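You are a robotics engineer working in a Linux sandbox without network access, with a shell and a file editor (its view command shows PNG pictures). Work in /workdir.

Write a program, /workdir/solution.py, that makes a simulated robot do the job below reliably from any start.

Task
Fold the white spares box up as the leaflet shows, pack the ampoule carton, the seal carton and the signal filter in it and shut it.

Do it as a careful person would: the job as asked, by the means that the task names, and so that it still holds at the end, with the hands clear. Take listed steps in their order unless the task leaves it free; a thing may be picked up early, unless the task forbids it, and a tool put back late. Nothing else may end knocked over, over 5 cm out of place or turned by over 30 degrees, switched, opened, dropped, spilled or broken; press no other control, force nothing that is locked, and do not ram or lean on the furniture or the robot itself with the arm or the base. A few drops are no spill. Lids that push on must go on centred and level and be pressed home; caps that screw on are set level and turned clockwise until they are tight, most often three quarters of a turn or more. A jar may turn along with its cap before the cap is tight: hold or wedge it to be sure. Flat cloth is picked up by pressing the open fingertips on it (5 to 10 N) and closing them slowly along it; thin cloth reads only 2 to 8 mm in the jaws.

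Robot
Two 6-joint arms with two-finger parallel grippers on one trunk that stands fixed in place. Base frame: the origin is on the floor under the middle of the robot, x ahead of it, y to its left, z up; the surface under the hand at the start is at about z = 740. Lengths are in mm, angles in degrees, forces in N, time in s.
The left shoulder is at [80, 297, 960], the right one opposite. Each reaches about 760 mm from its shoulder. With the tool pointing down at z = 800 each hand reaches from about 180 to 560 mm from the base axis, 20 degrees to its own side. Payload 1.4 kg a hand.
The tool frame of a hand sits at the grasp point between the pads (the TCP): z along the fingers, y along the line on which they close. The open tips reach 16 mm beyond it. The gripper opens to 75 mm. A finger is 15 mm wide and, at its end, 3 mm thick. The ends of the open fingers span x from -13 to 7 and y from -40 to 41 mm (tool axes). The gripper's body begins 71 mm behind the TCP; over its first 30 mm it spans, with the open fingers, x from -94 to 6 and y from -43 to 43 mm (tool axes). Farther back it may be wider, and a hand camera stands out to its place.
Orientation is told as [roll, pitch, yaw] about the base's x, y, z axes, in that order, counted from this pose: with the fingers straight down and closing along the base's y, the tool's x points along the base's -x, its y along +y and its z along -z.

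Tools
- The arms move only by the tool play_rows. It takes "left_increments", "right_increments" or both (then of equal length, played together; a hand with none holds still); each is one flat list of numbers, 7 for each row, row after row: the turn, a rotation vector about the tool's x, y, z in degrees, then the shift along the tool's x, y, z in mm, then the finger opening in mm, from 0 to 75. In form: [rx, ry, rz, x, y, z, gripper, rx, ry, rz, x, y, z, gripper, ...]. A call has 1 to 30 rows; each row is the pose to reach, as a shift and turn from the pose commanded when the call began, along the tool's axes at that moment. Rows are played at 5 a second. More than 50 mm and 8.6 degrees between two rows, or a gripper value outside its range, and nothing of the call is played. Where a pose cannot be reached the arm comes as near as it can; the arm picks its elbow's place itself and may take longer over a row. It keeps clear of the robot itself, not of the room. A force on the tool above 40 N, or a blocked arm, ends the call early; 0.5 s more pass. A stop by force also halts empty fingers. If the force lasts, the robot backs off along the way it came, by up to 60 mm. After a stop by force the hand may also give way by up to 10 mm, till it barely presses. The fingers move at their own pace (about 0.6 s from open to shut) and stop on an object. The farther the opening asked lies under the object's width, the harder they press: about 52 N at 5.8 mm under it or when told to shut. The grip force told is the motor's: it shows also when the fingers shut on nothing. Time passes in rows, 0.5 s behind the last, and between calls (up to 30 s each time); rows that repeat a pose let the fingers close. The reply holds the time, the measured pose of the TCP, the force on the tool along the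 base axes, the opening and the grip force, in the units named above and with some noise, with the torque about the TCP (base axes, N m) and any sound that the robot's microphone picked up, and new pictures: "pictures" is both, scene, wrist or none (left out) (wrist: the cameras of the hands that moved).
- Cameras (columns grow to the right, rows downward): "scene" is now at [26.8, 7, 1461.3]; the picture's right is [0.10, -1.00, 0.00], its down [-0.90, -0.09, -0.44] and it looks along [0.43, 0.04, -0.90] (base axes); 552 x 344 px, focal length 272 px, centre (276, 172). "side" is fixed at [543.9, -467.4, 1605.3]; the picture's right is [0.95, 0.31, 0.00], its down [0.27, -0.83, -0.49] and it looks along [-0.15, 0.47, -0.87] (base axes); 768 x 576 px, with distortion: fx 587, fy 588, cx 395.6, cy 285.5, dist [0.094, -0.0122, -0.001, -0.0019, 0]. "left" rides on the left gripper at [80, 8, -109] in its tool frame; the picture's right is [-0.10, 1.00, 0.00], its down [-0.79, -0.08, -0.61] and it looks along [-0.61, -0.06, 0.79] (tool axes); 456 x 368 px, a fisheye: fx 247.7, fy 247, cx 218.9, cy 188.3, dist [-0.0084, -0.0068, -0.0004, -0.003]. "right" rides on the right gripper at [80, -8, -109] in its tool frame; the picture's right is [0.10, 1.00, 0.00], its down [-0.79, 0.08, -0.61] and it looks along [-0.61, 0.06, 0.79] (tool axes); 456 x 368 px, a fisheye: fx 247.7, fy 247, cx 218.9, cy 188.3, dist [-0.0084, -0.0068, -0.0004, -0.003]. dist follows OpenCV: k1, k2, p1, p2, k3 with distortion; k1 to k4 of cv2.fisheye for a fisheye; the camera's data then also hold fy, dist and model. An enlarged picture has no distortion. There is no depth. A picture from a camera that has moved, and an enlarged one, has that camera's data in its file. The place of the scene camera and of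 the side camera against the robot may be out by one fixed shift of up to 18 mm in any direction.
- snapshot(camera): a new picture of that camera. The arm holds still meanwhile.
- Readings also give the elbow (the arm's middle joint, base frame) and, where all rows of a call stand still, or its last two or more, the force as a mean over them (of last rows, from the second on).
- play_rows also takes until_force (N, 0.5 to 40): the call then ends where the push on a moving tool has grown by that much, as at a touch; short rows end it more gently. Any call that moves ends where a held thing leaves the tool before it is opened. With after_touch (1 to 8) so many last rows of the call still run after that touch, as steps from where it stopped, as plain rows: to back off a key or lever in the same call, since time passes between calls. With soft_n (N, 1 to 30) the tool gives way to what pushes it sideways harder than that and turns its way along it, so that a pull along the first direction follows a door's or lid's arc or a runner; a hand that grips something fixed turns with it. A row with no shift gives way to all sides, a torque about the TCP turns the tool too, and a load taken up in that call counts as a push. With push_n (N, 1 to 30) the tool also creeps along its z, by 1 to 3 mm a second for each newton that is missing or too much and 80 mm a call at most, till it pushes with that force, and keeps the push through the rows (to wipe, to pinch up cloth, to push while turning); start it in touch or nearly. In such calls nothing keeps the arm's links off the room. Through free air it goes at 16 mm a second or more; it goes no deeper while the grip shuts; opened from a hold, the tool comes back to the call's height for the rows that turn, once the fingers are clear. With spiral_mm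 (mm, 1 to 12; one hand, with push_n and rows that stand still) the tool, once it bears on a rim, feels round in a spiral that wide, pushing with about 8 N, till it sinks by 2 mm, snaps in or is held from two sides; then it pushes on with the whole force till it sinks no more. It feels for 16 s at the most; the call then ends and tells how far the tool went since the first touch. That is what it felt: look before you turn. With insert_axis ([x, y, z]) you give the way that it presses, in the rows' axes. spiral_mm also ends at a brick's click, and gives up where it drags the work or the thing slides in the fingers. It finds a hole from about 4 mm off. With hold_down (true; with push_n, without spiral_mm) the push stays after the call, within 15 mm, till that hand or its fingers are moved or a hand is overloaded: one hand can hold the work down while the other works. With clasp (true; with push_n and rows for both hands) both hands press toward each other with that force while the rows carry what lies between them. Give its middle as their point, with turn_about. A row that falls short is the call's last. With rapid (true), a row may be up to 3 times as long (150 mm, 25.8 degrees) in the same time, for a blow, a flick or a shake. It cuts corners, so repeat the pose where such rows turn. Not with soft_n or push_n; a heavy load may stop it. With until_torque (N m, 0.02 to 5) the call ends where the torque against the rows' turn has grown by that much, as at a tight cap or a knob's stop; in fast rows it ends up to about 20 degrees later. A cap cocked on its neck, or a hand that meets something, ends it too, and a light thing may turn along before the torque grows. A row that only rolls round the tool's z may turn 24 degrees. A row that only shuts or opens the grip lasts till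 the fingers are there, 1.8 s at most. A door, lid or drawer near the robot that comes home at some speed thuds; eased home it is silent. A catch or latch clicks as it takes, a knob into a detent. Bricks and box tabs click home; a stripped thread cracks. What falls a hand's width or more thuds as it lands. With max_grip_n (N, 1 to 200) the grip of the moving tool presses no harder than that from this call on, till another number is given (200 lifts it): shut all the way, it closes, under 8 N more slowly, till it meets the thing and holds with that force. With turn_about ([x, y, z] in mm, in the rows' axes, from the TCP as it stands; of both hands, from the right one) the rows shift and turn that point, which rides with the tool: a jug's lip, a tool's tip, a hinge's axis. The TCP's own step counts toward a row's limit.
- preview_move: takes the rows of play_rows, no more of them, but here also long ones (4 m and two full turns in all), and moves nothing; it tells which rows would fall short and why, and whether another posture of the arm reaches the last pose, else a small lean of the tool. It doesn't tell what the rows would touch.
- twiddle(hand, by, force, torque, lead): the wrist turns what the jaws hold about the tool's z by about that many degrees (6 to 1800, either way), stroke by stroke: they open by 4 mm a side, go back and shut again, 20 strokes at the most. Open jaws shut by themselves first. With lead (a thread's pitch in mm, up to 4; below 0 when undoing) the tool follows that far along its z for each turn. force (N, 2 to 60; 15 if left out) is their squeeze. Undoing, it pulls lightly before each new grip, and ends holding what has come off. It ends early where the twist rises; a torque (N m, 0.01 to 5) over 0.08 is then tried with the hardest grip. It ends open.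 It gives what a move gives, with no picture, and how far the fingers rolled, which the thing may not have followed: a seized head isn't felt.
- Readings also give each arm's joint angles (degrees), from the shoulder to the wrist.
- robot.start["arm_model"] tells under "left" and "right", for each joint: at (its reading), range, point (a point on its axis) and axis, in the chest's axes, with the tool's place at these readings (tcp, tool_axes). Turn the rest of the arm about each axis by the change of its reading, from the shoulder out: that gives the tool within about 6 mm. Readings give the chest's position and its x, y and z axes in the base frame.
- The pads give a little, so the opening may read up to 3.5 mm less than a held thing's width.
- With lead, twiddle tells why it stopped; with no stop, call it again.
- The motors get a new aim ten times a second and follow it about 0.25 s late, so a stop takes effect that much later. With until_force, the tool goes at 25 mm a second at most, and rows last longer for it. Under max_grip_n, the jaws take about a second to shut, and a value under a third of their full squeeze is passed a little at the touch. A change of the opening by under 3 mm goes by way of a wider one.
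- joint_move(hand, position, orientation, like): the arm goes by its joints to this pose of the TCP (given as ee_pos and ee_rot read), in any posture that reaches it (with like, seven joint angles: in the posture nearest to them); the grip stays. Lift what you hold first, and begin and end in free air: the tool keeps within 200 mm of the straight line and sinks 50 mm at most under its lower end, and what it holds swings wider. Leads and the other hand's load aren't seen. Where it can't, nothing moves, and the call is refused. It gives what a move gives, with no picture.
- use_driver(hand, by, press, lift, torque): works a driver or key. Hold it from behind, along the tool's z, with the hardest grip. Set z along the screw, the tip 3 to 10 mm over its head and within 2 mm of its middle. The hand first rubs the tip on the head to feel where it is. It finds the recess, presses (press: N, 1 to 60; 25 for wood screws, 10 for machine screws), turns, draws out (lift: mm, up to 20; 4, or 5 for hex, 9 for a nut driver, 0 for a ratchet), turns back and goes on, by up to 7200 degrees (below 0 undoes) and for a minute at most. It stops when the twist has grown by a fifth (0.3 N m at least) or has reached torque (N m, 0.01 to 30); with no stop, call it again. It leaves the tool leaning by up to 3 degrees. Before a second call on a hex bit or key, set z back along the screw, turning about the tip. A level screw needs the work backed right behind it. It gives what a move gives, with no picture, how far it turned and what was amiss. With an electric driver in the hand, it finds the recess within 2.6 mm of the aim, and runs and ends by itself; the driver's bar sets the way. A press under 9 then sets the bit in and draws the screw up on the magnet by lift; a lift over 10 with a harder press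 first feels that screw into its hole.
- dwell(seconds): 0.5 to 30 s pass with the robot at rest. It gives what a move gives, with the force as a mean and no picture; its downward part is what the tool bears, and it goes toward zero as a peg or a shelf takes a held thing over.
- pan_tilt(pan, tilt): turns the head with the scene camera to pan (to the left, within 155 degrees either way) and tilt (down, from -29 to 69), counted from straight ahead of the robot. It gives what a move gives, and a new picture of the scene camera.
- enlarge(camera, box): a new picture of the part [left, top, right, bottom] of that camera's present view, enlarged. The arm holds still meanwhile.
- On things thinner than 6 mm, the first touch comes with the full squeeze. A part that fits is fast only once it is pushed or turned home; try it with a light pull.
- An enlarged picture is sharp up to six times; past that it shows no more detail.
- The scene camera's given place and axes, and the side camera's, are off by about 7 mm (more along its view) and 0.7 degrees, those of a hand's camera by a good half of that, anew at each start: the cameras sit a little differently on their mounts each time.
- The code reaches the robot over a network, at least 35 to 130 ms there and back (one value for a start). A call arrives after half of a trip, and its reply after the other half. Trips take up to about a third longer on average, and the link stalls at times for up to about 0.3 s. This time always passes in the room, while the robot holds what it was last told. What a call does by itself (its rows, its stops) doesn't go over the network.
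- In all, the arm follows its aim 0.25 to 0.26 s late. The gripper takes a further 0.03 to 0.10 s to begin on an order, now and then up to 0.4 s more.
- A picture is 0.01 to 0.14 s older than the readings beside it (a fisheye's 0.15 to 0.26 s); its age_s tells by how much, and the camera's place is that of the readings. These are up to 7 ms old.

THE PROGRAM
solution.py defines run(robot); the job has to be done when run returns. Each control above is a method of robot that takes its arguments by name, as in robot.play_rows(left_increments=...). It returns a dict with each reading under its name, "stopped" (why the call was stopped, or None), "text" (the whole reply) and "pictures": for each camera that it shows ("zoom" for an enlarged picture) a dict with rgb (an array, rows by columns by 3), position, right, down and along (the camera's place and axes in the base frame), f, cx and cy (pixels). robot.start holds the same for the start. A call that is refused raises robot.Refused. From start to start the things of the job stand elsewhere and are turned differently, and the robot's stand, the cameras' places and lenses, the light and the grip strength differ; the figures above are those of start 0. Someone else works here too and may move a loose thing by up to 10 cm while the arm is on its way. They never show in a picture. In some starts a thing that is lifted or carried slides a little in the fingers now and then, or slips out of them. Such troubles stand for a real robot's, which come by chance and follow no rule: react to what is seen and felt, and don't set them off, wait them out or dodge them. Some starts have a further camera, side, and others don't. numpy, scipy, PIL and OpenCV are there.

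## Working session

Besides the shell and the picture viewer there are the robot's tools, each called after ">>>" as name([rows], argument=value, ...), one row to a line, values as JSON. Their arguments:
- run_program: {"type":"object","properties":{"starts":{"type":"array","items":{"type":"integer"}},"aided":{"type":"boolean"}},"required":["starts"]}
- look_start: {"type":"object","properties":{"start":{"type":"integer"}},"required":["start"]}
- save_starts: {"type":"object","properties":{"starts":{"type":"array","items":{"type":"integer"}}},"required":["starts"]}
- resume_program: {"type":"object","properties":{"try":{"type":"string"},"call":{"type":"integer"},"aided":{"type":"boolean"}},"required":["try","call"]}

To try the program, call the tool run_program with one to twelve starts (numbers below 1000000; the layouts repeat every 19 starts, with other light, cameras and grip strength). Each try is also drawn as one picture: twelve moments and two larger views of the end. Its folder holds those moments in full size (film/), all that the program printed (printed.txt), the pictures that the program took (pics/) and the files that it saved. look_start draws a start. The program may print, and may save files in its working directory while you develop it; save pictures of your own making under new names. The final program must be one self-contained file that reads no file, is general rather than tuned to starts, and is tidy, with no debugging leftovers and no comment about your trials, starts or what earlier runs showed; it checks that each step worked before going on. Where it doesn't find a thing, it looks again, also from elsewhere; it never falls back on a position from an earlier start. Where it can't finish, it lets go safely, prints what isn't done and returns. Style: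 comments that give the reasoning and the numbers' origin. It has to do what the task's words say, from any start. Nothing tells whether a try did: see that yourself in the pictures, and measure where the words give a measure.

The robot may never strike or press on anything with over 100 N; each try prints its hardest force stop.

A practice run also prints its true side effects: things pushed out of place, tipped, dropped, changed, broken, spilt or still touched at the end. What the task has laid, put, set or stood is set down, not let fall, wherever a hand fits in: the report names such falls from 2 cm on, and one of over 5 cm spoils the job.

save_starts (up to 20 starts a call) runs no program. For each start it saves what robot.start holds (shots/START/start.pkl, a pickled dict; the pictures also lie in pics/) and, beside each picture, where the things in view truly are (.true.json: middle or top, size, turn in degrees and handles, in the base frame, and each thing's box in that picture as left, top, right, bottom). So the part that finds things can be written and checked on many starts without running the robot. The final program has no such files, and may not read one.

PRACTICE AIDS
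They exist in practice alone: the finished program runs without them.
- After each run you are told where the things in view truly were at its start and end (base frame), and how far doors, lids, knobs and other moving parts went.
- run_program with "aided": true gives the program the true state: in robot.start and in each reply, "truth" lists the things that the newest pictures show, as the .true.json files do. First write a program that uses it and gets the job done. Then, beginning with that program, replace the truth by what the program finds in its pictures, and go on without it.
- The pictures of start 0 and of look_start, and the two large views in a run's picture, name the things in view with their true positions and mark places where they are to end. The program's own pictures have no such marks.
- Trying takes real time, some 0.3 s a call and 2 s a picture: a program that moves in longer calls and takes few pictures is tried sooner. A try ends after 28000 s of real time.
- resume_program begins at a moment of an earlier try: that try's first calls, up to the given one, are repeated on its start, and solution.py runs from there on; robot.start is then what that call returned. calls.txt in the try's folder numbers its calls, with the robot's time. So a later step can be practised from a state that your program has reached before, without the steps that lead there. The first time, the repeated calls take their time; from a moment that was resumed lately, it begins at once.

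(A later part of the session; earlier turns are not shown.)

```bash
cd /workdir && ls && cat mk fin && wc -l src/*.py && ls runs | tail -8
```

```text
e1.py
ed.py
exp.py
exp_ear.py
exp_pinch.py
fin
geo.py
l2
l3
l4
lc
ld.py
lg
lg2
lib.py
lt
lv
mk
mont.py
old
pics
rect.py
rg.py
ri.py
runs
rv.py
sheet.py
shots
sm
solution.py
src
st.py
start0
summ.py
sv.py
sv2.py
t.py
t10.py
t11.py
t2.py
t3.py
t5.py
t6.py
t7.py
t8.py
t8b.py
t9.py
t_a.py
t_b.py
t_cal.py
t_e1.py
t_e2.py
t_e3.py
t_e4.py
t_pv.py
t_ramp.py
t_sv.py
t_tidy.py
t_w.py
t_w2.py
t_w3.py
t_w4.py
t_w5.py
t_wig.py
#!/usr/bin/env python3
# usage: mk [file.py...] [RUNNUMBER[/START]:mark[:stage]] [LAST=stage] [QUIET=1] [KEEP=1]
import sys,glob,base64,pickle,os
os.chdir('/workdir')
fs=[a for a in sys.argv[1:] if a.endswith('.py')]; res=[]; opt=dict(LAST='',QUIET='',KEEP='')
for a in sys.argv[1:]:
    if '=' in a: k,v=a.split('='); opt[k]=v
    elif ':' in a:
        n,m,*stg=a.split(':'); n,_,st=n.partition('/'); d=glob.glob('runs/%03d_start%s'%(int(n),st or '*'))[0]; b=open(d+'/mark_%s.pkl'%m,'rb').read()
        res.append((stg[0] if stg else m,base64.b64encode(b).decode())); print('try',d,'call',pickle.loads(b)['n'])
src=''.join(open(f).read() for f in ['src/%s.py'%n for n in open('src/ORDER').read().split()]+fs)+'RESUME = %r\n'%res+''.join('%s = %r\n'%kv for kv in opt.items())
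compile(src,'solution.py','exec'); open('solution.py','w').write(src)
#!/usr/bin/env python3
# builds the clean program: ./fin [out]
import sys,re,os
os.chdir('/workdir')
src=''.join(open('src/%s.py'%n).read() for n in open('src/ORDER').read().split() if n!='dev')
src=''.join(l for l in src.splitlines(True) if not l.rstrip().endswith('# DEV'))
compile(src,'solution.py','exec'); open(sys.argv[1] if len(sys.argv)>1 else 'solution.py','w').write(src); print(src.count('\n'),'lines')
   337 src/arm.py
   140 src/box.py
    92 src/dev.py
   199 src/find.py
   189 src/fold.py
   220 src/job.py
    70 src/kin.py
   287 src/move.py
   267 src/see.py
   500 src/steps.py
  2301 total
066_start78
067_start68
068_start68
068_start86
068_start87
068_start93
069_start73
070_start73
```

```bash
cd /workdir && cat src/steps.py
```

```text
# ---------------------------------------------------------------- the leaflet's steps
def across(box, v, h, tilt, gap, finger=0, push=(0, 0), u=0):
    """A hand that closes along v, its camera toward the robot and its wrist tilted toward the lid's end of the box.

    At (v, h) is the fingertip on the lid's side (finger=1) or that on the front's (-1); push is along v and upward.
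    """
    R = tool_axes(box.R @ [0, -sin(tilt), -cos(tilt)], -box.flip * box.R[:, 0])
    return touching(box(box.flip * u, v, h), R, gap, [0, box.flip * finger * gap / 2, 16], box.R @ [0, *push])


def ear_pose(box, arm, name, angle, height, gap):
    """The hand on an ear; at 90 degrees its camera is toward the robot.

    It holds the ear 43 mm out and by its upper edge only, or the finger's broad side would jam between ear and side.
    """
    su, sv = np.sign(PANELS[name][1])
    p = box.copy(**{name: angle}).point(name, su * 141, sv * 121)
    p[2] = TABLE + height
    pose = Pose(p, rv(UP * su * sv * (angle - 90)) @ tool_axes(-UP, -box.flip * box.R[:, 0]), gap)
    # The wrist's roll may not reach to where the swing begins. There the jaws stay a little open and one finger pushes.
    roll = arm.joints(pose)[0][5]
    short = (roll - np.clip(roll, arm.limits[5, 0] + 4, arm.limits[5, 1] - 4)) * (angle < 90)
    return pose.but(R=rv(-short * arm.sense[5] * pose.R[:, 2]) @ pose.R, gap=max(gap, 10 + abs(short) if abs(short) > 4 else 0))


def lid_grip(box, name, angle, lift=0, gap=0, lean=1):
    """The pads 17 mm deep on a wing or the flap of the raised lid, with that panel at this angle.

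    The hand leans in the panel's plane. On a wing it comes over the outer corner, so that the finger's thick part stays
    off the lid till 157 degrees. On the flap it points away from the robot, or the wrist could not follow the swing.
    While the near wing is flat the hand would meet the robot's platform, unless it lifts the lid by some degrees.
    """
    su, lift = np.sign(PANELS[name][1][0]), lift * np.interp(angle, [0, 45], [1, 0])
    u, v, slant, camera = (su * 128.5, 245.5, -28 * su, -su) if su else (-10 * box.flip, 305, 40 * box.flip, -box.flip)
    bent = box.copy(back=box.angle['back'] + 0.6 * lift, lid=box.angle['lid'] + 0.4 * lift, **{name: angle})
    R = bent.frames()[0][NAMES.index(name)]
    return touching(bent.point(name, u, v), tool_axes(R @ [sin(lean * slant), -cos(lean * slant), 0], camera * R[:, 0]), gap)


class Job(Creaser):
    @property
    def hands(self):
        """The arm at the front wall's end of the box, and that at the lid's."""
        return self.rig.arms[::-self.box.flip]

    def prepare(self):
        self.survey()
        for arm in self.rig.arms:
            self.calibrate(arm)
        self.clear_table()

    def raise_sides(self):
        """First the side that is easier to reach: it is then the handle to move the box by.

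        They must rest upright: on a side that leans out the ears stick up, and the inner wall cannot pass them.
        81 degrees will do in the end, as folding the ears draws a side up by some more.
        """
        poses = partial(self.crease_poses, self.box)
        for side in sorted(SIDES, key=lambda side: -self.roomiest(poses, self.crease_options(side))[1]):
            self.attempt(partial(self.crease, side, 88, 81), lambda: self.box.angle[side] > 81, {side: (0, 110)})

    # -- ears
    def fold_ear(self, arm, name, hold):
        """Take an ear between the pads and swing it to 158 degrees. Held there, it sets so that it rests at about 90."""
        rig, now = self.rig, self.box.angle[name]
        pose = partial(ear_pose, self.box.copy(**{PANELS[name][0]: 88}), arm, name)     # the pads draw the side upright
        rig.must(arm, *[ear_pose(self.box, arm, name, now, height, 55 if now < 45 else 40) for height in (95, 72, 50)])
        rig.must(arm, *[pose(angle, 50, 0) for angle in np.linspace(now, 158, 24)], spin=42)
        hand(self, name, arm)  # DEV
        held = arm.gap > 1.1        # card between the pads reads 2 mm
        rig.call('dwell', seconds=hold if held else 0.5)
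        rig.must(arm, *[pose(angle, 50, 0) for angle in np.arange(150, 85, -8)], *[pose(86, height, 30) for height in (50, 50, 110)], spin=42)
        if not held:
            raise Trouble('the ear was missed')
        self.box.angle[name] = 90

    def fold_ears(self, end, least):
        """One hand holds the box down by its other end. An ear counts as in only if the hand's camera has seen it so."""
        names = [end + ' ear-', end + ' ear+'][::self.box.flip]
        arm, holder = self.hands[::1 if end == 'front' else -1]
        loose = {name: (-51, 120 if self.box.angle[name] > 20 else 20) for name in names if self.box.angle[name] < least}

        def holding(box):
            if end == 'front':
                return across(box, 170, CARD, 15, 0, push=(0, -15))
            return across(box, *((-78, 51) if box.angle['front'] > 70 else (-155, CARD)), -25, 0, push=(0, -15))

        def action():
            self.arrange(lambda box: [(holder, holding(box))] + [(arm, ear_pose(box, arm, name, angle, height, 30))
                                                                 for name in loose for angle, height in ((0, 95), (90, 50), (158, 50))], at_home=True)
            self.park(arm)
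            self.press(holder, holding(self.box))
            for name in list(loose):
                self.fly(arm, ear_pose(self.box, arm, name, self.box.angle[name], 95, 55))
                self.look(arm, {name: loose[name]})
                if self.box.angle[name] < least:
                    loose[name] = -51, 120
                    self.fold_ear(arm, name, 5 if end == 'front' else 10)
                    self.look(arm, {name: loose[name]})
                if self.box.angle[name] >= least:
                    del loose[name]
            self.park(arm)
            self.release(holder)

        self.attempt(action, lambda: not loose, loose, tries=5)

    def turn_ears_in(self):
        self.fold_ears('front', 74)
        self.fold_ears('back', 84)      # with less, the back wall rides on the ears' lower edges and jams

    # -- the double front wall
    @staticmethod
    def side_grip(box, tip, gap):
        """The hand on the near side, with the box tipped up by this angle about the far side's foot."""
        turn, foot = rv(tip * box.flip * box.R[:, 1]), box(101.5 * box.flip, 0, 0)
        return Pose(foot + turn @ (box(-103 * box.flip, -20, 36) - foot), turn @ tool_axes(-UP, box.R[:, 1]), gap)

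    def get_under(self, helper, arm, pose):
        """One hand tips the box up by a side, so that the other's fingertip gets under a panel that lies flat."""
        rig, grip = self.rig, partial(self.side_grip, self.box)
        self.fly(helper, grip(0, 40).raised(50))
        rig.must(helper, grip(0, 40), grip(0, 0))
        rig.must(helper, grip(16, 0), grip(16, 0))
        hand(self, 'lifted', helper)  # DEV
        rig.must(arm, pose, pose)
        hand(self, 'under', arm)  # DEV
        rig.must(helper, grip(3, 0), grip(3, 40), grip(0, 40).raised(70))
        hand(self, 'off', arm)  # DEV

    @staticmethod
    def rolling(box):
        """The way of one fingertip: up behind the front wall, over the inner wall and down with it.

        The other finger follows on the outside of the front wall and keeps it up. The pushes are what a crease takes.
        """
        arc = [(-81.5 - 80 * cos(t), 80 * sin(t), -35, gap, (push * sin(t), push * cos(t)))
               for t, gap, push in ((14, 0, 0), (30, 0, 3), (45, 0, 3), (60, 0, 3), (75, 75, 3))]
        over = [(-81, 85, -35, 75, (4, 0)), (-62, 77, -32, 75, (4, -3)), (-47, 61, -28, 60, (2, -5)), (-43, 44, -24, 45, (0, -6)),
                (-48, 28, -8, 38, (0, -5)), (-53, 14, 10, 32, (0, -3))]
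        if box.angle['inner'] > 25:     # it has been rolled before and is curled: the following finger has to set it up
            arc, over[:3] = [(-125, 60, -50, 60, (0, 0))], [(-100, 68, -50, 60, (0, 0)), (-46, 68, -50, 60, (6, 0)), (-44, 58, -38, 52, (4, -4))]
        return [across(box, v, h, tilt, gap, 1 + 3 / max(gap, 3), push, -20) for v, h, tilt, gap, push in arc + over]

    def latch(self, arm):
        """The two tabs stand on the base, short of their slots. Rolling the pinched wall lifts them over and sinks them."""
        rig, box, heard = self.rig, self.box, self.rig.clicks

        def pinch(tilt, width, gap, press=2):
            pose = across(box, -83 + width / 2, 33, tilt, gap, u=-20)
            return touching(pose.p + pose.R @ TIP, pose.R, gap, [0, 0, -2], -press * UP)

        for _ in range(3):
            rig.must(arm, pinch(10, 20, 0), pinch(10, 20, 0), spin=15, max_grip_n=25)
            rig.must(arm, pinch(2, 14, 0), pinch(-4, 10, 0), pinch(-4, 10, 0), spin=15)
            hand(self, 'lift', arm)  # DEV
            if arm.gap < 6:     # less than two walls
                raise Trouble('the inner wall got away')
            rig.must(arm, pinch(0, 10, 0), pinch(0, 10, 0), spin=15, max_grip_n=200)
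            for _ in range(2):
                if arm.gap > 9.6:       # wider than two walls with the ears between: take a new bite
                    rig.must(arm, *[pinch(tilt, 10, arm.gap + 4) for tilt in (0, 5)], *[pinch(tilt, 10, 0) for tilt in (5, 5, 5, -2, -2)], spin=15)
            hand(self, 'full', arm)  # DEV
            for tilt in (5, 10, 14, 17, 19):
                rig.must(arm, pinch(tilt, 10, 0, 12), spin=15)
                if rig.clicks >= heard + 2:
                    break
            hand(self, 'sunk %d' % tilt, arm)  # DEV
            rig.must(arm, *[pinch(0, 10, 22)] * 3, spin=15)
            if rig.clicks >= heard + 2:
                break
        rig.must(arm, across(box, -76, 80, 0, 22, u=-20))

    def roll_front(self):
        rig, (arm, helper), heard = self.rig, self.hands, self.rig.clicks

        def holding(box):
            return across(box, 46, CARD, 40, 0, push=(0, -20), u=-25)

        def wedge(box, v, h):
            """Off a steeper finger the wall would slide, and take the box along."""
            return across(box, v, h, -50, 0, u=-20)

        def action():
            self.arrange(lambda box: [(helper, self.side_grip(box, tip, 40)) for tip in (0, 16)] + [(helper, holding(box)), (arm, wedge(box, -205, 10))]
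                         + [(arm, pose) for pose in self.rolling(box)[-6::5]], at_home=True)
            self.park(helper)
            self.fly(arm, wedge(self.box, -205, 40))
            self.look(arm, loose)
            if self.box.angle['inner'] <= 25:
                rig.must(arm, wedge(self.box, -205, 10))
                self.get_under(helper, arm, wedge(self.box, -160, 8))
            self.press(helper, holding(self.box))
            self.look(arm, loose or {'front': (0, 30)})
            if self.box.angle['front'] < 3.5:
                raise Trouble('the fingertip did not get under the front wall')
            *path, down, last = self.rolling(self.box)
            loose.update(front=(0, 100), top=(0, 30, 30), inner=(0, 60, 60))
            self.box = self.box.copy(front=50, top=30, inner=60)        # about as it springs back unless it latches
            for pose in path:
                rig.must(arm, pose, speed=60)
            rig.must(arm, down, down, speed=60)
            for more in (6, 12):        # the ears may have to be wedged aside
                hand(self, 'rolled', arm, down.at)  # DEV
                if arm.point(down.at)[2] < TABLE + 34:
                    break
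                rig.must(arm, *[down.but(push=down.push - more * UP)] * 3)
            rig.must(arm, last, speed=60)
            hand(self, 'last', arm, last.at)  # DEV
            self.latch(arm)
            self.release(helper)
            if rig.clicks == heard:
                raise Trouble('the tabs did not click home')
            self.watch(helper, self.box(0, -30, 0))
            self.box = self.box.copy(front=90, top=82, inner=98)
            self.look(arm, {'front': (0, 100)})

        loose = {}
        self.attempt(action, lambda: rig.clicks > heard and self.box.angle['front'] > 84, loose, tries=5)
        self.box = self.box.copy(top=82, inner=98)

    # -- the back wall
    @staticmethod
    def pushing_up(box):
        """A fingertip lifts the lid, runs down under it and pushes the back wall up, against its crease (0.3 N m) and friction.

        Below 60 degrees the flap's edge would catch on the gripper's body, which stands 43 mm out at 87 mm from the tip.
        """
        path = [across(box, 82 + reach * cos(angle), reach * sin(angle), 58, 0, push=np.array([-sin(angle), cos(angle)]) * 4 * angle / reach, u=u)
                for angle, reach, u in ((10, 210, -30), (25, 205, -20), (40, 200, -10), (55, 195, 0), (68, 190, 0), (68, 130, 0), (62, 80, 0))]
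        for angle in (60, 75, 90):
            force, drag = 300 * sin(angle) / 33, 0.5 * (angle < 90)
            push = force * (-sin(angle) - drag * cos(angle)), force * (cos(angle) - drag * sin(angle))
            path.append(across(box, 84 + 33 * cos(angle) / sin(angle), 28 + angle / 18, 58, 0, push=push))
        return path

    def raise_back(self):
        rig, (holder, arm) = self.rig, self.hands

        def holding(box):
            return across(box, 10, CARD, -25, 0, push=(0, -20))

        def wedge(box, v, h):
            """As flat as lets the gripper's body pass over an item that lies there."""
            return across(box, v, h, 58, 0, u=-40)

        def action():
            self.arrange(lambda box: [(holder, self.side_grip(box, tip, 40)) for tip in (0, 16)] + [(holder, holding(box))]
                         + [(arm, pose) for pose in [wedge(box, 345, 15)] + self.pushing_up(box)[4::5]], at_home=True)
            self.park(holder)
            self.fly(arm, wedge(self.box, 345, 45))
            self.look(arm, loose)
            rig.must(arm, wedge(self.box, 345, 15))
            if self.box.point('flap', 0, 322)[2] < TABLE + 35:
                self.get_under(holder, arm, wedge(self.box, 297, 14))
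            else:
                rig.must(arm, wedge(self.box, 297, 14))
            self.press(holder, holding(self.box))
            hand(self, 'held', arm)  # DEV
            loose.update(back=(0, 60), lid=(-6, 12))
            self.look(arm, {'back': (0, 30), 'lid': (-4, 12)})
            box = self.box
            if box.point('flap', 0, 322)[2] < TABLE + 15:
                raise Trouble('the fingertip did not get under the lid')
            path = self.pushing_up(box)
            for pose in path:
                rig.must(arm, pose, speed=70)
            hand(self, 'up', arm)  # DEV
            rig.call('dwell', seconds=10)
            rig.must(arm, *[pose.but(push=pose.push / 3) for pose in path[-2:-4:-1]], across(box, 290, 40, 58, 0), speed=70)
            self.release(holder)
            self.box = box.copy(back=43, lid=0)
            self.look(holder, loose)

        loose = {}
        self.fold_ears('back', 82)
        self.attempt(action, lambda: self.box.angle['back'] > 33, loose)

    # -- the lid's wings and flap
    def fold_in(self, name, rest, turned):
        """Swing a wing or the flap over and hold it for 15 s: then it keeps two thirds of what exceeds 15 degrees.

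        The hand lags by 3 degrees and goes 2 more to be sure. `turned` is the box's turn that suits the wrist best.
        """
        rig, (holder, arm) = self.rig, self.hands
        loose, over = {'back': (25, 60), 'lid': (-6, 12), name: (-12, 120)}, 20 + 1.5 * rest

        def holding(box):
            return across(box, -22, CARD, -25, 0, push=(0, -20), u=40)      # as far from the other wrist as the walls let it

        def taking(box, lift, short):
            """The open hand, so far short of the panel as it rests, and already as steep as the lid is to be."""
            there, steep = lid_grip(box, name, box.angle[name]), lid_grip(box, name, box.angle[name], lift, lean=name == 'flap')
            return touching(there.p + there.R @ TIP, steep.R, 45, [0, 0, 16 + short])

        def poses(box, lift):
            yield from [(holder, holding(box)), (arm, taking(box, lift, 0)), (arm, taking(box, lift, 70))]
            for angle in np.linspace(over, box.angle[name], 6):
                yield arm, lid_grip(box, name, angle, lift), holding(box)

        def action():
            nonlocal over
            lift, = self.arrange(poses, [(0,), (12,), (24,), (32,)], turned=turned)
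            log('fold_in', name, 'lift', lift, 'room %.0f' % self.roomiest(partial(poses, self.box), [(lift,)])[1])  # DEV
            self.park(arm)
            self.press(holder, holding(self.box))
            self.fly(arm, taking(self.box, lift, 70))
            self.look(arm, loose if self.box.angle[name] > 20 else loose | {name: (-12, 20)})
            box, now = self.box, self.box.angle[name]
            grip = partial(lid_grip, box, name, lift=lift)
            rig.must(arm, *[taking(box, lift, short) for short in (45, 25, 20)], speed=80)
            rig.settle(arm)
            rig.must(arm, taking(box, lift, 0), *[grip(now, gap=gap) for gap in (18, 18, 0, 0)], speed=60)
            hand(self, 'grip ' + name, arm)  # DEV
            if arm.gap < 1.1:       # card between the pads reads 2 mm
                raise Trouble('the %s was missed' % name)
            angles = np.linspace(now, over, 28)
            if rig.go(arm, *map(grip, angles), laden=True):
                hand(self, 'over %d' % over, arm)  # DEV
                rig.call('dwell', seconds=15)
            # Also after a stop the hand goes back the way it came, as the other arm is near.
            reached = min(angles, key=lambda angle: np.linalg.norm(to_rv(grip(angle).R.T @ arm.R)))
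            sprung = np.clip((reached - 20) / 1.5, now, rest)
            rig.must(arm, *map(grip, np.linspace(reached, sprung, 12)))
            opened = grip(sprung, gap=45)
            rig.must(arm, opened, opened, opened.but(p=opened.p - 60 * opened.R[:, 2]))
            self.box = box.copy(**{name: sprung})
            self.look(arm, loose)
            over += np.clip(1.5 * (sprung - self.box.angle[name]), 0, 5)
            self.park(arm)
            self.release(holder)

        self.attempt(action, lambda: self.box.angle[name] > rest - 4, loose, tries=5)

    def fold_lid(self):
        """The wings first, as the flap would hang over them. The wrist can follow them with the lid turned toward its shoulder."""
        for name in ['wing+', 'wing-'][::self.box.flip]:
            self.fold_in(name, 92, 22)
        self.fold_in('flap', 58, 0)

    # -- packing
    def place_for(self, box, name):
        """The cartons lie side by side and the filter across their ends, clear of wings and flap and with room for the fingers."""
        u, v, turn = {'ampoule carton': (24, -28, 0), 'seal carton': (24, 33, 0), 'signal filter': (-58, 0, 90)}[name]
        return Item(name, box(box.flip * u, 4 + box.flip * v, CARD + ITEM_HEIGHT / 2), box.yaw + turn)

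    def places_inside(self, name):
        """An item's own place and the free ones near it, if need be at the cost of the places of those still to come."""
        own, taken = self.place_for(self.box, name), self.others(name)
        kept = [self.place_for(self.box, item.name).outline(8) for item in self.items.values() if item.name != name and not self.packed(item)]
        places = [Item(name, own.p + self.box.R @ [du, dv, 0], own.yaw + turn) for du, dv in grid((110, 10), (84, 6)) for turn in (0, 90)]
        places = [place for place in places if self.packed(place, 20) and (abs(self.box.local(place.outline(18))[:, :2] - [0, 2]) < [96, 75]).all()
                  and all(apart(place.outline(7), thing) > 0 for thing in taken)]
        if not places:
            raise Trouble('there is no room left for the %s' % name)
        places = [place for place in places if all(apart(place.outline(), thing) > 0 for thing in kept)] or places
        return sorted(places, key=lambda place: np.linalg.norm(place.p - own.p) + place.yaw - own.yaw)

    def pack(self):
        arms = {name: self.rig.arms[int(self.items[name].p[1] < self.box.o[1])] for name in ITEMS}
        arranged = []

        def poses(box, *turns):
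            return [(arms[name], self.grip_of(self.place_for(box, name), turned).raised(60)) for name, turned in zip(ITEMS, turns)]

        self.attempt(lambda: arranged.append(self.arrange(poses, list(product((1, -1), repeat=3)))), lambda: arranged)
        for _ in range(2):      # the second round finds them all in their places, unless one has been shifted
            for name in ITEMS:
                self.locate(name)
                self.bring(name, partial(self.places_inside, name), partial(self.packed, clear=13))
        self.items = {}     # from now on they go where the box goes

    # -- shutting
    def shut(self):
        """One hand takes the back wall and the lid's rear end between its fingers, the other tucks the flap in."""
        rig, (arm, clamp) = self.rig, self.hands

        def behind(box, v, tilt, push=0, press=0):
            """The lower fingertip on the back wall; the upper one bends the lid over as the hand stands up."""
            pose = across(box, v, 36, tilt, 75, 1, (-push, -press))
            return pose.but(at=(box(0, v - 75 * cos(tilt), 36) - pose.p) @ pose.R)       # where the two fingers' forces meet

        def before(box, v, push=0):
            return across(box, v, 35, -65, 0, push=(push, 0))

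        def tucking(box, v, h, span, push=(0, 0)):
            """The upper fingertip on the flap. The other is lower by the span, and 20 mm farther out."""
            return across(box, v, h, -np.degrees(np.arctan2(span, 20)), np.hypot(span, 20), 1, push)

        def tucked(box, h, span, push=18):
            """The same with the flap pushed in: the lower fingertip has met the front wall, which takes a third of the push."""
            pose = tucking(box, -63, h, span, (push, -1))
            return pose.but(at=pose.at * [1, 0.33, 1])

        def on_lid(box, h, push=0):
            return across(box, -60, h, -35, 0, push=(0, -push))

        def height(which, finger):
            return which.point([0, self.box.flip * finger * which.gap / 2, 16])[2] - TABLE

        def opening():
            return 180 - self.box.angle['back'] - self.box.angle['lid']

        def tuck():
            self.arrange(lambda box: [(clamp, behind(box, 280, 60)), (clamp, behind(box, 83, 20, 15, 7)), (arm, before(box, -140)),
                                      (arm, tucked(box, 87, 72)), (arm, tucked(box, 52, 30)), (arm, on_lid(box, 51, 10))], at_home=True)
            self.park(clamp)
            self.fly(arm, before(self.box, -150 + min(0, self.box.local(self.box.edges())[:, 1].min() + 83)))
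            self.look(arm, loose)
            box = self.box
            self.fly(clamp, behind(box, max(box.local(box.edges())[:, 1].max() + 70, 160), 60))
            rig.together({clamp: behind(box, min(260, box.local(clamp.goal.p)[1]), 60), arm: before(box, -84)}, 100)
            rig.must(clamp, behind(box, min(200, box.local(clamp.goal.p)[1]), 60), speed=80)
            for v, tilt, push, press in ((130, 60, 2, 0), (100, 60, 5, 1), (83, 58, 10, 2), (83, 44, 8, 4)):
                rig.together({clamp: behind(box, v, tilt, push, press), arm: before(box, -83, push)}, 50)
            rig.insist({clamp: behind(box, 83, 36, 2, 4), arm: before(box, -83, 2)})
            hand(self, 'clamped', clamp, clamp.goal.at)  # DEV
            rig.must(arm, before(box, -140))
            self.box = box.copy(back=90, lid=66)
            self.look(arm, {'lid': (46, 90)})
            box = self.box
            _, v, h = box.local(box.point('flap', 0, 283))
            span = min(h - 43, 72)
            rig.must(arm, tucking(box, -135, h + 10, span), tucking(box, v - 35, h + 5, span), speed=80)
            rig.settle(arm)
            # The finger swings the flap in, 28 mm from its crease. A push of over 3 N downward would drag the lid down too early.
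            arc = [tucking(box, v - 30 * cos(t), h - 28 * sin(t), span, (push * sin(t), -push * cos(t))) for t, push in ((30, 0), (50, 2.5), (70, 6))]
            for pose in *arc, tucked(box, h - 28, span):
                rig.together({clamp: behind(box, 83, 36, pose.push @ box.R[:, 1], 4), arm: pose}, 30)
                hand(self, 'swing', arm, [0, box.flip * arm.gap / 2, 16])  # DEV
            # Now both lower fingertips stick on their walls. The upper ones go down in step, till the flap's end is 10 mm inside.
            lead = 0
            for h in np.arange(52, height(arm, 1) - 3, 6)[::-1]:
                tilt = min(11 + np.degrees(np.arcsin((h + 26 - 49.5) / 153)), 36)       # the lid is open by the clamp's tilt less 11 degrees
                span = np.clip(h - height(arm, -1), 25, 72)
                rig.together({clamp: behind(box, 83, tilt - lead, 18, 8), arm: tucked(box, h, span)}, 30)
                lead = np.clip(lead + (height(clamp, -1) - 36 - 75 * sin(tilt)) / 1.2, 0, 8)        # a degree is 1.2 mm
                hand(self, 'tuck %d low %.0f clamp %.0f lead %.1f' % (h, height(arm, -1), height(clamp, -1), lead), arm, [0, box.flip * arm.gap / 2, 16])  # DEV
            rig.together({clamp: behind(box, 83, 19 - lead, 3, 8), arm: tucked(box, 52, span, 3)}, 30)
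            arm.trim = np.zeros(3)
            rig.must(arm, tucking(box, -100, 75, span), tucking(box, -140, 58, 38))
            # If the flap has come down over the wall's outer edge, pressing the lid would straighten it for good.
            self.box = box.copy(lid=86, flap=90)
            self.look(arm, {'lid': (64, 96), 'flap': (12, 116)})
            _, v, h = self.box.local(np.array([self.box.point('flap', 0, along) for along in (322.3, 283)])).T
            if v[0] < -92 and np.interp(-83, v, h) > 45:
                raise Trouble('the flap did not go in')
            rig.must(arm, tucking(box, -125, 120, 38), on_lid(box, 110))
            hand(self, 'off', arm)  # DEV

        def action():
            clamped = opening() > 20 or heights[-1] > 57        # else the flap is in, and the lid has only sprung up a little
            if clamped:
                tuck()
            else:
                self.fly(arm, on_lid(self.box, 110))
            box = self.box
            rig.must(arm, on_lid(box, 75), on_lid(box, 66, 2), speed=60)
            rig.insist({arm: on_lid(box, 51.5, 3)})
            hand(self, 'pressed', arm)  # DEV
            heights.append(height(arm, 0))
            if heights[-1] > 57:
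                raise Trouble('the lid did not go down')
            rig.call('dwell', seconds=15)       # the creases set
            if clamped:
                clamp.trim = np.zeros(3)
                drawn = clamp.goal.but(p=clamp.goal.p - 25 * clamp.goal.R[:, 2])
                rig.must(clamp, drawn.raised(0), drawn.raised(80))
            arm.trim = np.zeros(3)
            rig.must(arm, on_lid(box, 56), on_lid(box, 90), speed=30)
            rig.must(arm, before(box, -170).raised(60))
            self.watch(clamp, box(0, 0, 0))
            rig.call('dwell', seconds=5)
            self.box = box.copy(back=88, lid=93, flap=86)
            self.look(arm, loose)
            # The rim of the open box has much the same edges as the shut lid, but then the things in it show.
            view = self.scene_view(self.box(0, 0, 20), 300)
            if any(find_item(view, name, self.around) for name in ITEMS):
                self.box = self.box.copy(back=55, lid=55, flap=60)
                self.look(arm, loose | {'lid': (8, 75)})

        # It is shut if the fingertip has felt the lid at the walls' height, and the lid is seen to have stayed down.
        loose, heights = {'back': (28, 91), 'lid': (-4, 96), 'flap': (2, 92)}, [np.inf]
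        self.attempt(action, lambda: heights[-1] < 57 and opening() < 6, loose, tries=5)


def run(robot):
    job = Job(robot)
    steps = [('finding things', job.prepare), ('the sides', job.raise_sides), ('the ears', job.turn_ears_in), ('the front wall', job.roll_front),
             ('the back wall', job.raise_back), ('the wings and the flap', job.fold_lid), ('packing', job.pack), ('shutting', job.shut)]
    for k, (_, step) in enumerate(steps):
        try:
            step()
        except Exception as trouble:        # also a fit that has nothing to go by: the hands must let go in any case
            print('Not done: %s (%s).' % (', '.join(what for what, _ in steps[k:]), trouble))
            break
    else:
        print('The box is folded, packed and shut.')
    job.stand_clear()
```

```bash
cd /workdir && ./mk QUIET=1 && wc -l solution.py
```

```text
2305 solution.py
```

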